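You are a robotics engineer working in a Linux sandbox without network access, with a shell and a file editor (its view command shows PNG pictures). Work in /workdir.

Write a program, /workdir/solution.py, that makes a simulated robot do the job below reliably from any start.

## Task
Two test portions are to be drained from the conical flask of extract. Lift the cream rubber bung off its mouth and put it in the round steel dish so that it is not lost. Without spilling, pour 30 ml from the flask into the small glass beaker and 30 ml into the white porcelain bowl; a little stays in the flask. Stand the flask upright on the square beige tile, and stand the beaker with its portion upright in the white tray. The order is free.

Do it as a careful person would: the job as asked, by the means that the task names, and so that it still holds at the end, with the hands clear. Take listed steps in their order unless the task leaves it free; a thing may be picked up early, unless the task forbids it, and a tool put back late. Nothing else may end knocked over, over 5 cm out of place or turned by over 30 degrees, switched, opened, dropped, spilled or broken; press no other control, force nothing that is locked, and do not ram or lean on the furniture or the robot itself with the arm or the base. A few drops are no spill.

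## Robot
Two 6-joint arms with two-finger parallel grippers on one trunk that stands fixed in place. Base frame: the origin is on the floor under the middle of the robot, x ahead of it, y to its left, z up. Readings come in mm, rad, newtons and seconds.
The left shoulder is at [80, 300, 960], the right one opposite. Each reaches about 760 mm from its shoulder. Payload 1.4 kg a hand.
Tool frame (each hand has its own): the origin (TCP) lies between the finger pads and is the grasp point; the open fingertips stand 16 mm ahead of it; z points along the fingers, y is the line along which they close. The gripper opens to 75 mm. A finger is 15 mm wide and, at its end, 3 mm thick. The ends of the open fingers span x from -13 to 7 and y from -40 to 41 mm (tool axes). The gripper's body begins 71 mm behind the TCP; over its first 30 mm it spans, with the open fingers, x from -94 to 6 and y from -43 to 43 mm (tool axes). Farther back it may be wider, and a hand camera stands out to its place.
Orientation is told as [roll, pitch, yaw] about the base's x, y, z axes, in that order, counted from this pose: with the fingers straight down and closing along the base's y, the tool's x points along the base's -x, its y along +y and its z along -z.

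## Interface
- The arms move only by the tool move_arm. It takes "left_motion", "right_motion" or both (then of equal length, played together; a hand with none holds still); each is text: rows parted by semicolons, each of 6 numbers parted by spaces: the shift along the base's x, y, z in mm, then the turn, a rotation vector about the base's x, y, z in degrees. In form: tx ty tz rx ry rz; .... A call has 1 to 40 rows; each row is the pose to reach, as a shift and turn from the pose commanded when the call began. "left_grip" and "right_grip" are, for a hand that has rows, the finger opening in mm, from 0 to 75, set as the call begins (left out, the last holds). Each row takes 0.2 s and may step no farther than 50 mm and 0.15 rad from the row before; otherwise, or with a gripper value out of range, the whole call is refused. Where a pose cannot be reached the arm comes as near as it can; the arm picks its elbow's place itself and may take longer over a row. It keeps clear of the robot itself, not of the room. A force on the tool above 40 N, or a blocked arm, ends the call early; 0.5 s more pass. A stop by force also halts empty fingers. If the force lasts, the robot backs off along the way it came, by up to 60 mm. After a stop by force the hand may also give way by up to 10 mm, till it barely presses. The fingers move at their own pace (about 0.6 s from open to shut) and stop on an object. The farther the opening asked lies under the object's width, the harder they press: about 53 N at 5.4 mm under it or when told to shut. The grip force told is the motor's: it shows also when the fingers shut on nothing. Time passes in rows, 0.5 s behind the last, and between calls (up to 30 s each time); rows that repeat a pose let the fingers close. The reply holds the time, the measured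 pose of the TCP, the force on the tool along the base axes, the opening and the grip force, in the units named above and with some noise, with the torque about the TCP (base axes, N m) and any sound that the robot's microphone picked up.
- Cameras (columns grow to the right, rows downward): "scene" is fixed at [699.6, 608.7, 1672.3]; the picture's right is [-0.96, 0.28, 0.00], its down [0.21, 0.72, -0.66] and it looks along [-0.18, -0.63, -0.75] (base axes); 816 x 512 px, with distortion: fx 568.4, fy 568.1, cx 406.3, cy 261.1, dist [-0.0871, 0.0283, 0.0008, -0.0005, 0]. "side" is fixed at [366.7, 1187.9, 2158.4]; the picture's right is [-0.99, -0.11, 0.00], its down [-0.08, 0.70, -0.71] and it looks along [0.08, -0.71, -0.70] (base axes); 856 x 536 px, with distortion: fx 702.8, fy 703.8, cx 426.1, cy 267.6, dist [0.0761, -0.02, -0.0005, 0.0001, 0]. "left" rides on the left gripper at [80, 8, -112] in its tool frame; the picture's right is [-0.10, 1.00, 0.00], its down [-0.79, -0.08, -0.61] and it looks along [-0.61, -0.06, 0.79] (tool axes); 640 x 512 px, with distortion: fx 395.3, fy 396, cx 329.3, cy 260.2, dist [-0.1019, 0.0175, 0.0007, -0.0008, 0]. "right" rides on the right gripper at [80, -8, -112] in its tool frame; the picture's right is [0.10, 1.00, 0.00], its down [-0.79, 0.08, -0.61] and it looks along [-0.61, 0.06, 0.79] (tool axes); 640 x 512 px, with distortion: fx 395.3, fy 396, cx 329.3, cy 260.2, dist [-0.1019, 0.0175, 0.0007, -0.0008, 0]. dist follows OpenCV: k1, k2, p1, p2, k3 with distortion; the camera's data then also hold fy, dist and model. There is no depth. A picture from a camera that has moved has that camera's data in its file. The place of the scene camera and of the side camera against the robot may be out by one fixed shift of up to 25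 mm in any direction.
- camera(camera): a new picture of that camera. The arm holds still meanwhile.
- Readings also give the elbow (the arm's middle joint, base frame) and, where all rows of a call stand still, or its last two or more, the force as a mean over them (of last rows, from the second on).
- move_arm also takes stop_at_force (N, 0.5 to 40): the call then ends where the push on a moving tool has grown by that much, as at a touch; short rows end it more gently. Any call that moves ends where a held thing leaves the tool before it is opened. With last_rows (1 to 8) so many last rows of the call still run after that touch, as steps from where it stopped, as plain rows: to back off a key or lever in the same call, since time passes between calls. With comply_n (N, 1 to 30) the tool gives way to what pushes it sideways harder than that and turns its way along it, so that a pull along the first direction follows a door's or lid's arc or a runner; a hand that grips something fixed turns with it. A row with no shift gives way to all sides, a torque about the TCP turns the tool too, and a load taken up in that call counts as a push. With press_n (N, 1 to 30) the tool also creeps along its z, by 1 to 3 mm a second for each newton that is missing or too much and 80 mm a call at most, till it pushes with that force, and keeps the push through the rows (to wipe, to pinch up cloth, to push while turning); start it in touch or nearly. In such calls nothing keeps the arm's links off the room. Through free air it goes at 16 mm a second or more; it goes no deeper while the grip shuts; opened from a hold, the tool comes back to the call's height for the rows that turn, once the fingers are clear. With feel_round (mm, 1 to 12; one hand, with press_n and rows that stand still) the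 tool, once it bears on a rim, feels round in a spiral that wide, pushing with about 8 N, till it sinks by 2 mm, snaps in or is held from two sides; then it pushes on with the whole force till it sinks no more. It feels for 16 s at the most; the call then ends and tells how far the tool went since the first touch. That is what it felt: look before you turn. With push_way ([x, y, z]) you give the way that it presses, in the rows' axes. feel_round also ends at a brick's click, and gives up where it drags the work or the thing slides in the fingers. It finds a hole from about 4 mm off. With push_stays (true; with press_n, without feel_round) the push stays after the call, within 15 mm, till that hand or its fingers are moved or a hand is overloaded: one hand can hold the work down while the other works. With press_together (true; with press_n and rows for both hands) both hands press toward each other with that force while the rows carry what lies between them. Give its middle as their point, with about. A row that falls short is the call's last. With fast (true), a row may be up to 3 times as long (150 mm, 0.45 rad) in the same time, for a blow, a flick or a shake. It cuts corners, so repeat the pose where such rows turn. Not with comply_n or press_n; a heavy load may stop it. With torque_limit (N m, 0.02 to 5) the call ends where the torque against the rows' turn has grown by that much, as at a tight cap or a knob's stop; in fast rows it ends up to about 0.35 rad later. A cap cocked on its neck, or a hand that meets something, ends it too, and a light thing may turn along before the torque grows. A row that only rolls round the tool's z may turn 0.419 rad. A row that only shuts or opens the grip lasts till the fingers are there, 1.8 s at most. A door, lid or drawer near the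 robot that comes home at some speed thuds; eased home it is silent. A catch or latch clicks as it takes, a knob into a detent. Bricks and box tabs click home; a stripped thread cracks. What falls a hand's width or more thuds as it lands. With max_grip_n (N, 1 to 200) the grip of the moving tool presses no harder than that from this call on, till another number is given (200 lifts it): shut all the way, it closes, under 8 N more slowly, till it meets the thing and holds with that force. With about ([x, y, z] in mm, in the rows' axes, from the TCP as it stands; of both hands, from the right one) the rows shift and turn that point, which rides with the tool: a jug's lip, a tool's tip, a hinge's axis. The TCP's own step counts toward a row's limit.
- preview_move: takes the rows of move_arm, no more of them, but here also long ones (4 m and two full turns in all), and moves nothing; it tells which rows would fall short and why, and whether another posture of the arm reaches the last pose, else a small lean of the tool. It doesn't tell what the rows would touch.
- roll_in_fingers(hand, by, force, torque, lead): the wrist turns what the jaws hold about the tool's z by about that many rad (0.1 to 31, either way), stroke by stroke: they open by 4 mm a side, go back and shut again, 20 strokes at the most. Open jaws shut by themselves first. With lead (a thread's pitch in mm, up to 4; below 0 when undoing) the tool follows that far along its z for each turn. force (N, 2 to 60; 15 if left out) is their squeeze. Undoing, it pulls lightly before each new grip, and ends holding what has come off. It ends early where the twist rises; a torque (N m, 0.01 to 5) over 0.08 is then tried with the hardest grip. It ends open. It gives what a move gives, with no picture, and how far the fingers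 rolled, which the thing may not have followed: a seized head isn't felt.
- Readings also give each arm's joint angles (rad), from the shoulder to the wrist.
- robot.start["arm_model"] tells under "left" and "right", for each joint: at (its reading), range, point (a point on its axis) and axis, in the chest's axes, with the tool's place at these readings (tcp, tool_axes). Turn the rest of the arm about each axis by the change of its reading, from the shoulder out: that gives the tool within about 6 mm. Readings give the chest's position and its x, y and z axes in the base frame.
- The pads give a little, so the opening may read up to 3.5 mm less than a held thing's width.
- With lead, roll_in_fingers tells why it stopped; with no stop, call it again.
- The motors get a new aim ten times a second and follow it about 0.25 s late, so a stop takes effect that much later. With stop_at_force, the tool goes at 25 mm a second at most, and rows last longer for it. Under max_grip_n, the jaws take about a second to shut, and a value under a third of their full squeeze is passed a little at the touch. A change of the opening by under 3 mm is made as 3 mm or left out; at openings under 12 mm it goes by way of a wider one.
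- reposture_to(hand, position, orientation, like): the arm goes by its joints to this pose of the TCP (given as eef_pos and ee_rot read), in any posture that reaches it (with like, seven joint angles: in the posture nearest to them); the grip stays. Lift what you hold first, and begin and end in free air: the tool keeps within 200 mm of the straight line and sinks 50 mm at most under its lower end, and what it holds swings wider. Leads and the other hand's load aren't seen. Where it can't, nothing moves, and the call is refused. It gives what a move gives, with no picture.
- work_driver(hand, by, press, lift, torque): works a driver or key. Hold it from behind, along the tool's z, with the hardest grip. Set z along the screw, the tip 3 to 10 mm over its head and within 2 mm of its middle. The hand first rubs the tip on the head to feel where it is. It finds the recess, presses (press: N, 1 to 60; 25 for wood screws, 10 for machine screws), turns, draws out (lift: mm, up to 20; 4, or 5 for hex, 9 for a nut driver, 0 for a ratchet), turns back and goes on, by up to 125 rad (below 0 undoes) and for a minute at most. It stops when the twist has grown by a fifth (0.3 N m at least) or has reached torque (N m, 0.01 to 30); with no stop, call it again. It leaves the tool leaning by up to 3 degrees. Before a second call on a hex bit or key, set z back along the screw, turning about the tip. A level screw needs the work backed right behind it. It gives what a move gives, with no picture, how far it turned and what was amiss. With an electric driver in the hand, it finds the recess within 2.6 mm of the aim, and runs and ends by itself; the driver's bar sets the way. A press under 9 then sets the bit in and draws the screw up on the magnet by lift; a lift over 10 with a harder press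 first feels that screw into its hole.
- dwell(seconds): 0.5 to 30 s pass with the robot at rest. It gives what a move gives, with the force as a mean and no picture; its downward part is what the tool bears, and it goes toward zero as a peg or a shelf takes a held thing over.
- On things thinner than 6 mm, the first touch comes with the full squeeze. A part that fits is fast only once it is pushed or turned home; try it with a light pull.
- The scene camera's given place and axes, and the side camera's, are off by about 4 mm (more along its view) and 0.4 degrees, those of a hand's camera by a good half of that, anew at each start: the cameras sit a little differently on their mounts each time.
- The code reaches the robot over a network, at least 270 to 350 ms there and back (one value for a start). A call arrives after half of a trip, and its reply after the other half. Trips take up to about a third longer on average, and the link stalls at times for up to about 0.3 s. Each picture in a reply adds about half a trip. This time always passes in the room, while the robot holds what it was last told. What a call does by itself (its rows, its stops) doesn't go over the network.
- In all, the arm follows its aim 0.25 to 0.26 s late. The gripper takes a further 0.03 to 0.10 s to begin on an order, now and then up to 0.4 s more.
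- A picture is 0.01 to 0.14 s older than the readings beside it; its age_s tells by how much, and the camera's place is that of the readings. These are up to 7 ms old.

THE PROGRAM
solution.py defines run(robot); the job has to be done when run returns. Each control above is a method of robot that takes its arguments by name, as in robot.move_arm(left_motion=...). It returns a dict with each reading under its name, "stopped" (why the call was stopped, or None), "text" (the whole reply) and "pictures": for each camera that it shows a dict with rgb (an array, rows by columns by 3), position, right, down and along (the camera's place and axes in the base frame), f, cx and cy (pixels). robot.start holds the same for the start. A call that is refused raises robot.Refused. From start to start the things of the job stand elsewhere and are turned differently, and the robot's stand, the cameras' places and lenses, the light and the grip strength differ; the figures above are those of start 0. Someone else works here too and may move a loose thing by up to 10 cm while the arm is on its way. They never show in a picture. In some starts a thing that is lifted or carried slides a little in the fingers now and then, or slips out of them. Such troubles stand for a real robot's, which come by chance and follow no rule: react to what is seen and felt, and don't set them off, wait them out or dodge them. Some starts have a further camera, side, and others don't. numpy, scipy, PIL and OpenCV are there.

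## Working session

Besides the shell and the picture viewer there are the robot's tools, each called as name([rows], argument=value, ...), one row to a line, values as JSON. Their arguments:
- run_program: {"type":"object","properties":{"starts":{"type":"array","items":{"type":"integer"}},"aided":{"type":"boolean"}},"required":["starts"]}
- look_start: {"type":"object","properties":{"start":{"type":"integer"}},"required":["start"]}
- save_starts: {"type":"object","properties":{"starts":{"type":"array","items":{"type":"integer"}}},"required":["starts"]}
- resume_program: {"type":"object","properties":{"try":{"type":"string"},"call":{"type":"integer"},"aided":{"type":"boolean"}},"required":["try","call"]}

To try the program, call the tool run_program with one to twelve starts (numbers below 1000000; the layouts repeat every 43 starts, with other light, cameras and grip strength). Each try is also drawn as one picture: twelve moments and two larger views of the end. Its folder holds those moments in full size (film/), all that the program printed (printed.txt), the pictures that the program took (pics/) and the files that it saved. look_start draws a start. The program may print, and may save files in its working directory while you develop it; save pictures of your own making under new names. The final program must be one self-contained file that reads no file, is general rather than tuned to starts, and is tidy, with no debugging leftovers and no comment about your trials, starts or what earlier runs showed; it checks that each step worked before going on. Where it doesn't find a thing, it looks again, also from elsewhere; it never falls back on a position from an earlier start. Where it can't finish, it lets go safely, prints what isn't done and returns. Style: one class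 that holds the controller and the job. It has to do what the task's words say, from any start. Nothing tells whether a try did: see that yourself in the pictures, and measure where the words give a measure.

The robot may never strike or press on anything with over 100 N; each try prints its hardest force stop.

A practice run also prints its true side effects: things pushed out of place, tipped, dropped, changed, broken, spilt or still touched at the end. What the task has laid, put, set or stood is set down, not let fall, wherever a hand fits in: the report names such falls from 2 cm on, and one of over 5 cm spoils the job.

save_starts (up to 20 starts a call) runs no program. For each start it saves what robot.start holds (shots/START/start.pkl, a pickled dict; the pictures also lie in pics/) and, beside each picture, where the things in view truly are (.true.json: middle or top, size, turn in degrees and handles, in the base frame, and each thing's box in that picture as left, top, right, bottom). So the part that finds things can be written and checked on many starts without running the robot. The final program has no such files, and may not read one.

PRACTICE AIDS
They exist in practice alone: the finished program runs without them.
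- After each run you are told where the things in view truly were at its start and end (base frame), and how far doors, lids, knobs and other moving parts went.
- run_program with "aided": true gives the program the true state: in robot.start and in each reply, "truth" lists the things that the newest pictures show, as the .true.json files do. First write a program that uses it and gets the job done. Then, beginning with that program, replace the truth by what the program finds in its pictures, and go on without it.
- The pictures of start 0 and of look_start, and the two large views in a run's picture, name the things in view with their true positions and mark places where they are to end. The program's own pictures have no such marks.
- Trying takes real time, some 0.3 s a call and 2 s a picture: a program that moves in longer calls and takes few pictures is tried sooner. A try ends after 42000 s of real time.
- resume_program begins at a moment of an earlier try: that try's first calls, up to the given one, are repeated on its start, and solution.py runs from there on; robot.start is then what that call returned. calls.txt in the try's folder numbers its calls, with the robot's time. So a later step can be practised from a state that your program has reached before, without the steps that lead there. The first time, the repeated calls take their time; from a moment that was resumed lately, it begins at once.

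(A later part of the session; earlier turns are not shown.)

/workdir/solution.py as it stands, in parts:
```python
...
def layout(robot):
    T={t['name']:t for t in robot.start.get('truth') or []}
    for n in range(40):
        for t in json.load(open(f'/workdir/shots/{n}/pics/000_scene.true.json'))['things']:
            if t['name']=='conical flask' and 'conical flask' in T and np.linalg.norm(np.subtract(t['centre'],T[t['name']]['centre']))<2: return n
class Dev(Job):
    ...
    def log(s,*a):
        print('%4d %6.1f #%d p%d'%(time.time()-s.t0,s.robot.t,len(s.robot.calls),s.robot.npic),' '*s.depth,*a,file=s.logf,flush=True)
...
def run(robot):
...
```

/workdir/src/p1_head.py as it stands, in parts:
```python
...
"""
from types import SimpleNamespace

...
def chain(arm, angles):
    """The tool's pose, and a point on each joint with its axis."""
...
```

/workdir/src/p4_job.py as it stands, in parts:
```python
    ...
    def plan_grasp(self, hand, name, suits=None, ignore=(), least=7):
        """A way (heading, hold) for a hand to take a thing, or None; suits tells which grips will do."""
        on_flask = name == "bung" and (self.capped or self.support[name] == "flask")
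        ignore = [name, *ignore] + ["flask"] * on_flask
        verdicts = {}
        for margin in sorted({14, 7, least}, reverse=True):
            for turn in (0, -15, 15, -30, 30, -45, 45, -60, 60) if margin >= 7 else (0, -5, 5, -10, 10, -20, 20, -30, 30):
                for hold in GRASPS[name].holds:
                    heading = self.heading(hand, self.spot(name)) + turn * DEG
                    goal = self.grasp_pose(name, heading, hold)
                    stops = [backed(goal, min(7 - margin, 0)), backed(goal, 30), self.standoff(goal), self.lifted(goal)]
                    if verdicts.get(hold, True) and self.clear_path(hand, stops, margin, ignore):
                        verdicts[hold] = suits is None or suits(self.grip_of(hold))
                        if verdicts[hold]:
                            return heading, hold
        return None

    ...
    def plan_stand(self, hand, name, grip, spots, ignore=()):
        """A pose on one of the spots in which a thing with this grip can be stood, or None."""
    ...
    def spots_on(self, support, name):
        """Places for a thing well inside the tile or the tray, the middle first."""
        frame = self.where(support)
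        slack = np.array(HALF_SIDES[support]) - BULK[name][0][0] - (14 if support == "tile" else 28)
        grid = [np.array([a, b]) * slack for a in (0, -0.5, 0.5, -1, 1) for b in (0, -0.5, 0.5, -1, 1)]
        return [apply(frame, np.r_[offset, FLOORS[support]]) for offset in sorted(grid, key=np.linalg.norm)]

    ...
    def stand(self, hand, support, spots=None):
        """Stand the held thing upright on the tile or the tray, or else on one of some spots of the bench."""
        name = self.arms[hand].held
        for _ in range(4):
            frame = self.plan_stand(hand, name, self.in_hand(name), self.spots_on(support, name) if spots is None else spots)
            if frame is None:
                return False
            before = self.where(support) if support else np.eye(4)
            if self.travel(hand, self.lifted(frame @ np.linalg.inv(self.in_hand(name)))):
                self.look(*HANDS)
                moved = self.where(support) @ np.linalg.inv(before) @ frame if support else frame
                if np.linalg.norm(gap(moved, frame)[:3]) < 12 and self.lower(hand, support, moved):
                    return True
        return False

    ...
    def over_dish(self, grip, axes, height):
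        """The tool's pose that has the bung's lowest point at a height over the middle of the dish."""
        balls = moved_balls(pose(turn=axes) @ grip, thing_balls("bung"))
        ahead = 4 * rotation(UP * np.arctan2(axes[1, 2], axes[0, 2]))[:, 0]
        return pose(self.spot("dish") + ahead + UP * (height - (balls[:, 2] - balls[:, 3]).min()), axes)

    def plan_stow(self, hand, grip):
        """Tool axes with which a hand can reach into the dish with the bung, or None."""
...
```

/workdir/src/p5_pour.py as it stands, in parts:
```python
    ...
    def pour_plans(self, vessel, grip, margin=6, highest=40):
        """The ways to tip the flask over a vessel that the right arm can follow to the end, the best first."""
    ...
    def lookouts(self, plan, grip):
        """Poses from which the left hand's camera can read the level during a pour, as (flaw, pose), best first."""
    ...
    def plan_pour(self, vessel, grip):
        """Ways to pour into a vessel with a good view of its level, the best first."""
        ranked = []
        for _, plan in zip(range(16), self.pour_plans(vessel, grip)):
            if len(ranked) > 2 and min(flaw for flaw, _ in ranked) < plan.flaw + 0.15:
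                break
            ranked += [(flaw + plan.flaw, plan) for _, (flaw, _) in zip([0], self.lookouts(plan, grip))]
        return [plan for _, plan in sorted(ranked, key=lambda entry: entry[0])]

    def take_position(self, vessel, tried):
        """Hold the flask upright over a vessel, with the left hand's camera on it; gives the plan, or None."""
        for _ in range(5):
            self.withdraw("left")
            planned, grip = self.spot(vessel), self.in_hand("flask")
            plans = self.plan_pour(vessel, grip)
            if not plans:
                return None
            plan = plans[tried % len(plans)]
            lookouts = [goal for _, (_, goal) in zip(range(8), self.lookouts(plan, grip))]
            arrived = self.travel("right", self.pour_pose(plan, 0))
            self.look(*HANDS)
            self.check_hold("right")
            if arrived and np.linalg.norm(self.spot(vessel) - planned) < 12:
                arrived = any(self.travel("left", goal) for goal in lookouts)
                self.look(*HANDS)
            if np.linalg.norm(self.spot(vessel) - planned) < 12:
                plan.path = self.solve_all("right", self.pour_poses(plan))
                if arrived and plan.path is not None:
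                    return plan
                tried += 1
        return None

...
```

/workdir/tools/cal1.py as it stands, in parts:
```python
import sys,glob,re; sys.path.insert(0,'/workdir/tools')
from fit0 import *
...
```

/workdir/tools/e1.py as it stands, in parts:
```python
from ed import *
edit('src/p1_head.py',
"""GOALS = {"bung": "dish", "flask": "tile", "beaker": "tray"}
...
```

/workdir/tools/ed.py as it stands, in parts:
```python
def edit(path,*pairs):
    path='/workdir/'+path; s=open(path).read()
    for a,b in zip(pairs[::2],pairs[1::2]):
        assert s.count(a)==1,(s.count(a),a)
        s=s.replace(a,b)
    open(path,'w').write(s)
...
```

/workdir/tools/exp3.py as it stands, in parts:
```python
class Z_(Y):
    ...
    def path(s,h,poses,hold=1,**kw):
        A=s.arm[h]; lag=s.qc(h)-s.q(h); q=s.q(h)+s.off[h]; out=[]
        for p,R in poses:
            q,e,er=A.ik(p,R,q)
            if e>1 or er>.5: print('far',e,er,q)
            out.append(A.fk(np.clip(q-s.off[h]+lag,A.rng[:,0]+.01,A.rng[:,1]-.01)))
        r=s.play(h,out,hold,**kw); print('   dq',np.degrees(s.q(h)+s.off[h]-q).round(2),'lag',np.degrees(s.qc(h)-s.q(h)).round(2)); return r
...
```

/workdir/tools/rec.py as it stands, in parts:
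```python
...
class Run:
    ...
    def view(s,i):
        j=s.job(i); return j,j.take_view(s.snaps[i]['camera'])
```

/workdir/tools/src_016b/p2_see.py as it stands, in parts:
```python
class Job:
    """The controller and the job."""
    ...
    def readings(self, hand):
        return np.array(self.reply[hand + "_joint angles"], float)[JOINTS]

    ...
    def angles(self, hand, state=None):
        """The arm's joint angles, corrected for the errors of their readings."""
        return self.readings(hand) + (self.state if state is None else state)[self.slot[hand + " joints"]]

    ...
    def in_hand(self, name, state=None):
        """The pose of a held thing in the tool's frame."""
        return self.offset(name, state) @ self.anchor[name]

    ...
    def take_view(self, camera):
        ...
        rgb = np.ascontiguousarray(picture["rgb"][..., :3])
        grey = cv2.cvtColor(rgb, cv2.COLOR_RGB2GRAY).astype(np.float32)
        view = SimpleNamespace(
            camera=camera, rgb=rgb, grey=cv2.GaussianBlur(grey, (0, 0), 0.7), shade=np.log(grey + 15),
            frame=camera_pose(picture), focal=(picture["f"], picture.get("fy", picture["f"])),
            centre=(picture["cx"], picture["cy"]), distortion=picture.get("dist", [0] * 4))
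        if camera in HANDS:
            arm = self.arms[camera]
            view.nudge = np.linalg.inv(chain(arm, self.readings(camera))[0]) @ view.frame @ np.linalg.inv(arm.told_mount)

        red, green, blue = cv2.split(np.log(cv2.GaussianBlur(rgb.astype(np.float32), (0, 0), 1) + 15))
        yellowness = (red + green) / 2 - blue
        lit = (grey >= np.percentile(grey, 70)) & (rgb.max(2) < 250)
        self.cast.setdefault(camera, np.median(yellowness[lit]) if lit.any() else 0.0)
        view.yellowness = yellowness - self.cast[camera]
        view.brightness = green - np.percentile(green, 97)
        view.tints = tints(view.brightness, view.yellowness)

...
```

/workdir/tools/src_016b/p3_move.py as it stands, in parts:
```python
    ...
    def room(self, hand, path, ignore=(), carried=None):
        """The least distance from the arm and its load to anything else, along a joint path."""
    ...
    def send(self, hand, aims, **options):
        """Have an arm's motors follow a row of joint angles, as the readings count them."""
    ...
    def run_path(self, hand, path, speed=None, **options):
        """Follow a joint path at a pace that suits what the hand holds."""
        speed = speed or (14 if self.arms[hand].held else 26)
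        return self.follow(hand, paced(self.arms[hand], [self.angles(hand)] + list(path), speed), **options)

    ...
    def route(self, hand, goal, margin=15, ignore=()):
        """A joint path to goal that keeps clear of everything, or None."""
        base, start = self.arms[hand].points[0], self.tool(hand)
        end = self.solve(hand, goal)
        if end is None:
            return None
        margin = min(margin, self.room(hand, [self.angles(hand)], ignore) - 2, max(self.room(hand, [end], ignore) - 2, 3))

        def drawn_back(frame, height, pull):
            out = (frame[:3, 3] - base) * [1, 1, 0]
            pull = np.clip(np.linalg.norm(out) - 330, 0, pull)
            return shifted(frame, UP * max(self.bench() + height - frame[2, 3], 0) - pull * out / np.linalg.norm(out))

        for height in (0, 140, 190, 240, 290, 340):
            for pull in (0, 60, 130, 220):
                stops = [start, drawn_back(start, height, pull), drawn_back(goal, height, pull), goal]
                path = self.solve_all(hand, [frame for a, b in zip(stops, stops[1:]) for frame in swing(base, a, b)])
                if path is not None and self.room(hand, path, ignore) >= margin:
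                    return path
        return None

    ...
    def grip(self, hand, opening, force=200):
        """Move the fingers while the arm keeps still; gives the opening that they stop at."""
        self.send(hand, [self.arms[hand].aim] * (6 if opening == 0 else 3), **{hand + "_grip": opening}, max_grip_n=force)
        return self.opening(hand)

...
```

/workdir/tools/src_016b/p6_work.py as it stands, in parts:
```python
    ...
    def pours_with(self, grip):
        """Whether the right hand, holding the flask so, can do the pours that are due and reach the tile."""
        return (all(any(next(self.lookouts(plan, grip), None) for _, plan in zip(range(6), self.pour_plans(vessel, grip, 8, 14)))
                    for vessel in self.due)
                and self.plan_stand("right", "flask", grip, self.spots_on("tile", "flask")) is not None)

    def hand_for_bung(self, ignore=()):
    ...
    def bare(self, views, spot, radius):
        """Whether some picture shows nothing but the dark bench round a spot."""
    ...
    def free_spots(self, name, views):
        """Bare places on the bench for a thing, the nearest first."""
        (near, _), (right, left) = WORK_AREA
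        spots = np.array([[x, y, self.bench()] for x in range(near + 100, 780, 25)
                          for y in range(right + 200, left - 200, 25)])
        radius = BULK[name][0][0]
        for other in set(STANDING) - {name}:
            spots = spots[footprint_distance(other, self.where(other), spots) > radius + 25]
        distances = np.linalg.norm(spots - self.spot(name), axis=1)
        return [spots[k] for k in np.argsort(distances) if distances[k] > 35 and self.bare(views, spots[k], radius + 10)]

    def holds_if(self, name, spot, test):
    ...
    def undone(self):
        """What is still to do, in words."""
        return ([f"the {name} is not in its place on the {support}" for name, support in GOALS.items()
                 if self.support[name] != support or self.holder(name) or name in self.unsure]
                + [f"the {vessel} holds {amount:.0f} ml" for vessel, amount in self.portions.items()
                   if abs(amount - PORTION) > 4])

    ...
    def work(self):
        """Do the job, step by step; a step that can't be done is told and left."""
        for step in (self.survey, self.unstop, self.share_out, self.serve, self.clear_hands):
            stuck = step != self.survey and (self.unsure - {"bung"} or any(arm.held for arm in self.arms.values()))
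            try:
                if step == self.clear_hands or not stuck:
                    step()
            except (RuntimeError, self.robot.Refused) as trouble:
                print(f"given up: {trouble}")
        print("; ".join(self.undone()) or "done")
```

```bash
cd /workdir; cat tools/dev.py; cat tools/dog.py; cat tools/sum.sh; awk 'length>120 {print FILENAME": "FNR": "length}' src/*
```

```text
# ======================= development harness
import json,pickle,time,copy,traceback,os
NAMES={'dish':'steel weighing dish','flask':'conical flask','beaker':'small beaker','bowl':'evaporating dish','tile':'cooling tile','tray':'enamel tray','bung':'rubber bung'}
class Rec:
    def __init__(s,robot):
        s.r=robot; s.start=robot.start; s.Refused=getattr(robot,'Refused',Exception); s.calls=[]; s.npic=0; s.truth={}; s.t=0; s.note(s.start)
        if len(s.start.get('pictures',{}))<3: s.start=pickle.load(open('/workdir/shots/0/start.pkl','rb'))
    def note(s,r):
        for t in r.get('truth') or []: s.truth[t['name']]=t
        s.t=r.get('t',s.t)
    def __getattr__(s,name):
        f=getattr(s.r,name)
        def g(**k):
            if len(s.calls)>1500: raise SystemExit('too many calls')
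            r=f(**k); s.note(r); s.npic+=name=='camera'
            s.calls.append((name,k,{a:({c:{x:y for x,y in p.items() if x!='rgb'} for c,p in b.items()} if a=='pictures' else b) for a,b in r.items()},time.time())); return r
        return g
def layout(robot):
    T={t['name']:t for t in robot.start.get('truth') or []}
    for n in range(40):
        for t in json.load(open(f'/workdir/shots/{n}/pics/000_scene.true.json'))['things']:
            if t['name']=='conical flask' and 'conical flask' in T and np.linalg.norm(np.subtract(t['centre'],T[t['name']]['centre']))<2: return n
class Dev(Job):
    def __init__(s,robot):
        Job.__init__(s,robot); s.snaps=[]; s.logf=open('log.txt','w'); s.t0=time.time(); s.depth=0; s.tag=''
    def log(s,*a):
        print('%4d %6.1f #%d p%d'%(time.time()-s.t0,s.robot.t,len(s.robot.calls),s.robot.npic),' '*s.depth,*a,file=s.logf,flush=True)
    def take_view(s,camera):
        v=Job.take_view(s,camera)
        s.snaps.append(dict(k=s.robot.npic,call=len(s.robot.calls),camera=camera,tag=s.tag,t=s.robot.t,truth=copy.deepcopy(s.robot.truth),
            job=copy.deepcopy({k:x for k,x in s.__dict__.items() if k not in('robot','snaps','logf','reply','random') and not callable(x)}),reply={k:x for k,x in s.reply.items() if k!='pictures'}))
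        return v
    def errors(s):
        out=''
        for n in s.anchor:
            t=s.robot.truth.get(NAMES[n])
            if t:
                F=s.where(n); c=apply(F,UP*BULK[n][-1][1]/2); out+=' %s%s'%(n[:2]+n[-1],(c-t['centre']).round().astype(int).tolist())
                if s.holder(n): out+=' tilt %.1f/%s'%(np.degrees(np.arccos(F[2,2])),t.get('tilt'))
        return out.replace(', ',',')
    def look(s,*h):
        V=Job.look(s,*h); held=[(x,a) for x,a in s.arms.items() if a.held]
        s.log('look',''.join(x[0] for x in h),s.errors(),'|',' '.join('%s %.2f'%(n[:2]+n[-1],s.presence(V,n)[0]) for n in s.anchor),*['slip %.1f'%slippage(a.grip,s.in_hand(a.held)) for x,a in held]); return V
    def gauge(s,v):
        t=s.tilt()/DEG if s.holder('flask') else 0; s.tag='gauge %s %.1f'%(v,t); k=len(s.snaps)
        try: r=super().gauge(v)
        finally: s.tag=''
        x=''; T=s.robot.truth.get(NAMES['flask']); V=s.robot.truth.get(NAMES[v])
        if T and V and t>60:
            F=s.where('flask'); d=F[:3,2]*[1,1,0]; d/=np.linalg.norm(d); m=np.subtract(T['centre'],V['centre'])+69*F[:3,2]; x='lip %d %d %d'%(m@d,np.cross(d,m)[2],m[2]-16.5-BULK[v][0][1]/2)
        s.log('GAUGE',v,'%.1f/%s'%(t,T and T.get('tilt')),'%.1f'%r,'est %.1f'%s.portions[v],'snap',k,x); return r
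    def attempt(s,step):
        def g():
            try: step()
            except InterruptedError as e: s.log('TROUBLE',e); raise
        Job.attempt(g)
    def send(s,hand,aims,**o):
        r=Job.send(s,hand,aims,**o)
        if not r: s.log('SHORT',s.reply['stopped'],[k for k in s.reply if 'reach' in k])
        return r
    def save(s): pickle.dump(dict(snaps=s.snaps,calls=s.robot.calls),open('rec.pkl','wb'))
def traced(cls,names):
    for nm in names:
        def mk(nm,f):
            def g(s,*a,**k):
                s.depth+=1
                try: r=f(s,*a,**k)
                finally: s.depth-=1
                x=''
                if a and isinstance(a[0],str) and a[0] in HANDS:
                    T=s.tool(a[0]); x='%s dip %.0f w %.1f'%(T[:3,3].round().astype(int).tolist(),-np.degrees(np.arcsin(T[2,2])),s.opening(a[0]))
                    if len(a)>1 and np.shape(a[1])==(4,4): e=gap(a[1],T); x+=' err %s %.1f'%(e[:3].round(1).tolist(),np.degrees(np.linalg.norm(e[3:])))
                if nm=='take_position' and r: x=str(r)[9:].replace('np.float64','')
                s.log(nm,*[y for y in a if isinstance(y,str)],'->',round(float(r),1) if isinstance(r,(float,np.floating)) else r if isinstance(r,(bool,np.bool_,type(None))) else '.',x); return r
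            return g
        if hasattr(cls,nm): setattr(cls,nm,mk(nm,getattr(cls,nm)))
traced(Dev,['travel','straight','settle','reach_for','grip','pick','stand','lower','set_down','locate','stow_bung','tip','arrange','shift_thing','survey','pour','take_position','carry'])
def main(robot):
    job=(WRAP(Dev) if 'WRAP' in globals() else Dev)(Rec(robot))
    try: script(job)
    except Exception: job.log(traceback.format_exc()); print(traceback.format_exc()[-600:])
    finally: job.log('end'); job.save()
def run(robot):
    import signal,threading,os,sys
    def boom(*a): raise RuntimeError('watchdog')
    try: signal.signal(signal.SIGALRM,boom); signal.alarm(LIMIT)
    except Exception as e: print('no alarm',e)
    t=threading.Timer(LIMIT+60,lambda:os._exit(1)); t.daemon=True; t.start()
    try: main(robot)
    finally: t.cancel()
cd /workdir
for d in runs/$1_*; do echo "== ${d#runs/} $(head -1 $d/log.txt | awk '{print $5,$6}') real $(tail -1 $d/log.txt | awk '{print $1}')"
grep -E 'GAUGE|TROUBLE|SHORT|locate|shift_thing|Traceback|set_down|(reach_for|stand|lower|pour) .*False' $d/log.txt | awk '$5=="GAUGE" {split($7,a,"/"); if (a[1]<20) {if (n++%3==1) printf "%s@%s lip %s est %s REST %s; ", $6, t, l, e, $8} else {t=$7; e=$10; l=$14","$15","$16}; next} {printf "%s %s %s %s %s %s; ",$4,$5,$6,$7,$8,$9} END {print ""}'; done
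src/p2_see.py: 135: 121
src/p3_move.py: 139: 122
src/p3_move.py: 161: 122
src/p4_job.py: 77: 122
src/p4_job.py: 188: 125
src/p6_work.py: 6: 129
src/p6_work.py: 47: 121
```

```bash
cd /workdir; export OMP_NUM_THREADS=1 OPENBLAS_NUM_THREADS=1; cat > /tmp/e.py <<'EOF'
import sys; sys.path.insert(0,'/workdir/tools')
from ed import *
edit('src/p2_see.py','''            view.nudge = np.linalg.inv(chain(arm, self.readings(camera))[0]) @ view.frame @ np.linalg.inv(arm.told_mount)
''','''            tool = chain(arm, self.readings(camera))[0]
            view.nudge = np.linalg.inv(tool) @ view.frame @ np.linalg.inv(arm.told_mount)
''')
edit('src/p3_move.py','''        margin = min(margin, self.room(hand, [self.angles(hand)], ignore) - 2, max(self.room(hand, [end], ignore) - 2, 3))
''','''        here, there = (self.room(hand, [angles], ignore) - 2 for angles in (self.angles(hand), end))
        margin = min(margin, here, max(there, 3))
''','''        self.send(hand, [self.arms[hand].aim] * (6 if opening == 0 else 3), **{hand + "_grip": opening}, max_grip_n=force)
''','''        rows = 6 if opening == 0 else 3
        self.send(hand, [self.arms[hand].aim] * rows, **{hand + "_grip": opening}, max_grip_n=force)
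''')
edit('src/p4_job.py','''            for turn in (0, -15, 15, -30, 30, -45, 45, -60, 60) if margin >= 7 else (0, -5, 5, -10, 10, -20, 20, -30, 30):
''','''            turns = (0, -15, 15, -30, 30, -45, 45, -60, 60) if margin >= 7 else (0, -5, 5, -10, 10, -20, 20, -30, 30)
            for turn in turns:
''','''            frame = self.plan_stand(hand, name, self.in_hand(name), self.spots_on(support, name) if spots is None else spots)
''','''            places = self.spots_on(support, name) if spots is None else spots
            frame = self.plan_stand(hand, name, self.in_hand(name), places)
''')
edit('src/p6_work.py','''        return (all(any(next(self.lookouts(plan, grip), None) for _, plan in zip(range(6), self.pour_plans(vessel, grip, 8, 14)))
                    for vessel in self.due)
                and self.plan_stand("right", "flask", grip, self.spots_on("tile", "flask")) is not None)
''','''        for vessel in self.due:
            plans = islice(self.pour_plans(vessel, grip, 8, 14), 6)
            if not any(next(self.lookouts(plan, grip), None) for plan in plans):
                return False
        return self.plan_stand("right", "flask", grip, self.spots_on("tile", "flask")) is not None
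''','''        return [spots[k] for k in np.argsort(distances) if distances[k] > 35 and self.bare(views, spots[k], radius + 10)]
''','''        spots = spots[distances > 35][np.argsort(distances[distances > 35])]
        return [spot for spot in spots if self.bare(views, spot, radius + 10)]
''','''        print("; ".join(self.undone()) or "done")''','''        amounts = " and ".join(f"{amount:.0f} ml in the {vessel}" for vessel, amount in self.portions.items())
        print("not done: " + "; ".join(self.undone()) if self.undone() else f"done, with {amounts}")''')
edit('src/p5_pour.py','for _, plan in zip(range(16), self.pour_plans(vessel, grip)):','for plan in islice(self.pour_plans(vessel, grip), 16):',
 'for _, (flaw, _) in zip([0], self.lookouts(plan, grip))]','for flaw, _ in islice(self.lookouts(plan, grip), 1)]',
 '[goal for _, (_, goal) in zip(range(8), self.lookouts(plan, grip))]','[goal for _, goal in islice(self.lookouts(plan, grip), 8)]')
edit('src/p1_head.py','from types import','from itertools import islice\nfrom types import')
EOF
python3 /tmp/e.py; awk 'length>120 {print FILENAME": "FNR": "length}' src/*; grep -n "while" src/* | grep -v '"""' | grep -v '#'
cat > tools/fin.sh <<'EOF'
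cd /workdir; (cat src/p*.py; printf '\n\ndef run(robot):\n    Job(robot).work()\n') > solution.py
EOF
cat > tools/x_job.py <<'EOF'
DROP={2:'flask',21:'way',30:'way'}
def script(j):
    n=layout(j.robot); j.log('layout',n); d=DROP.get(n)
    if d:
        def stow(hand):
            del j.stow_bung
            if d=='way':
                g=j.in_hand('bung'); p=j.route(hand,j.over_dish(g,j.plan_stow(hand,g),65)); j.run_path(hand,p[:int(len(p)*0.55)])
            j.log('DROP'); j.grip(hand,50); j.grip(hand,0)
        j.stow_bung=stow
    j.work()
EOF
cat tools/mock.py | head -30; bash tools/mk.sh tools/x_job.py 8000; cd tools; timeout 300 python3 m1.py 0 13 31
```

```text
from lab import *
import lab
class Mock:
    def __init__(s,n):
        s.start=pickle.load(open(f'/workdir/shots/{n}/start.pkl','rb')); s.start['truth']=[]
        for c in ('scene','left','right','side'): s.start['truth']+=json.load(open(f'/workdir/shots/{n}/pics/000_{c}.true.json'))['things']
        s.A={h:make_arm(s.start,h) for h in HANDS}; s.q={h:a.zero.copy() for h,a in s.A.items()}; s.t=0; s.n=0; s.p={h:a.zero.copy() for h,a in s.A.items()}; s.w={h:75. for h in HANDS}; s.job=None; s.calls=0; s.Refused=KeyboardInterrupt
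    def rep(s):
        r={k:v for k,v in s.start.items() if k not in('pictures','arm_model')}; r['t']=round(s.t,1); r['stopped']=None
        for h,a in s.A.items():
            q=s.p[h]-(s.job.sag(h,s.p[h],s.job.arms[h].weight) if s.job else 0)
            r[h+'_joint angles']=np.insert(q,2,0).round(3); r[h+'_grip_width']=s.w[h]; r[h+'_eef_pos']=chain(a,q)[0][:3,3]
        return r
    def move_arm(s,**k):
        s.calls+=1; assert s.calls<1500
        for h,a in s.A.items():
            if h+'_motion' in k:
                T=chain(a,s.q[h])[0]; rows=np.array([[float(v) for v in r.split()] for r in k[h+'_motion'].split(';')]); assert len(rows)<=40
                last=T
                for r in rows:
                    G=pose(T[:3,3]+r[:3],rotation(r[3:]*DEG)@T[:3,:3]); g=gap(G,last); last=G
                    assert np.linalg.norm(g[:3])<50 and np.linalg.norm(g[3:])<.15,g
                    s.q[h],ok=solve_arm(a,G,s.q[h]); s.t+=.2; s.p[h]=np.clip(s.p[h],s.q[h]-.9*FRICTION,s.q[h]+.9*FRICTION)
                    if not ok and np.linalg.norm(gap(G,chain(a,s.q[h])[0])[:3])>3: print('mock: short row',h,round(s.t),s.q[h].round(2))
            if h+'_grip' in k:
                s.w[h]=k[h+'_grip']
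                if s.w[h]==0:
                    z=s.job.tool(h)[2,3]-BENCH; s.w[h]=31.5 if z>140 else 52 if np.linalg.norm((s.job.tool(h)[:3,3]-s.job.spot('beaker'))[:2])<20 else np.interp(z,[26,102],[74,37.5])
        s.t+=.9; return s.rep()
    def dwell(s,seconds): s.t+=seconds+.4; return s.rep()
 0 Rbu>dish arr0s be(60,25,10|d349 e37 f0.09) bo(40,55,5|d299 e35 f0.19) Rfl>tile Lbe>tray done, with 29 ml in the beaker and 29 ml in the bowl  sim 235 real 4
13 Rfl>[586, -63] arr36s Rbu>dish arr2s be(50,25,6|d349 e37 f0.09) bo(60,40,8|d349 e41 f0.19) Rfl>tile Lbe>tray done, with 29 ml in the beaker and 29 ml in the bowl  sim 281 real 46
31 Lbu>dish Lfl>[657, 134] arr13s be(70,12,11|d300 e37 f0.04) bo(50,40,8|d299 e47 f0.04) Rfl>tile Lbe>tray done, with 29 ml in the beaker and 29 ml in the bowl  sim 285 real 18
```

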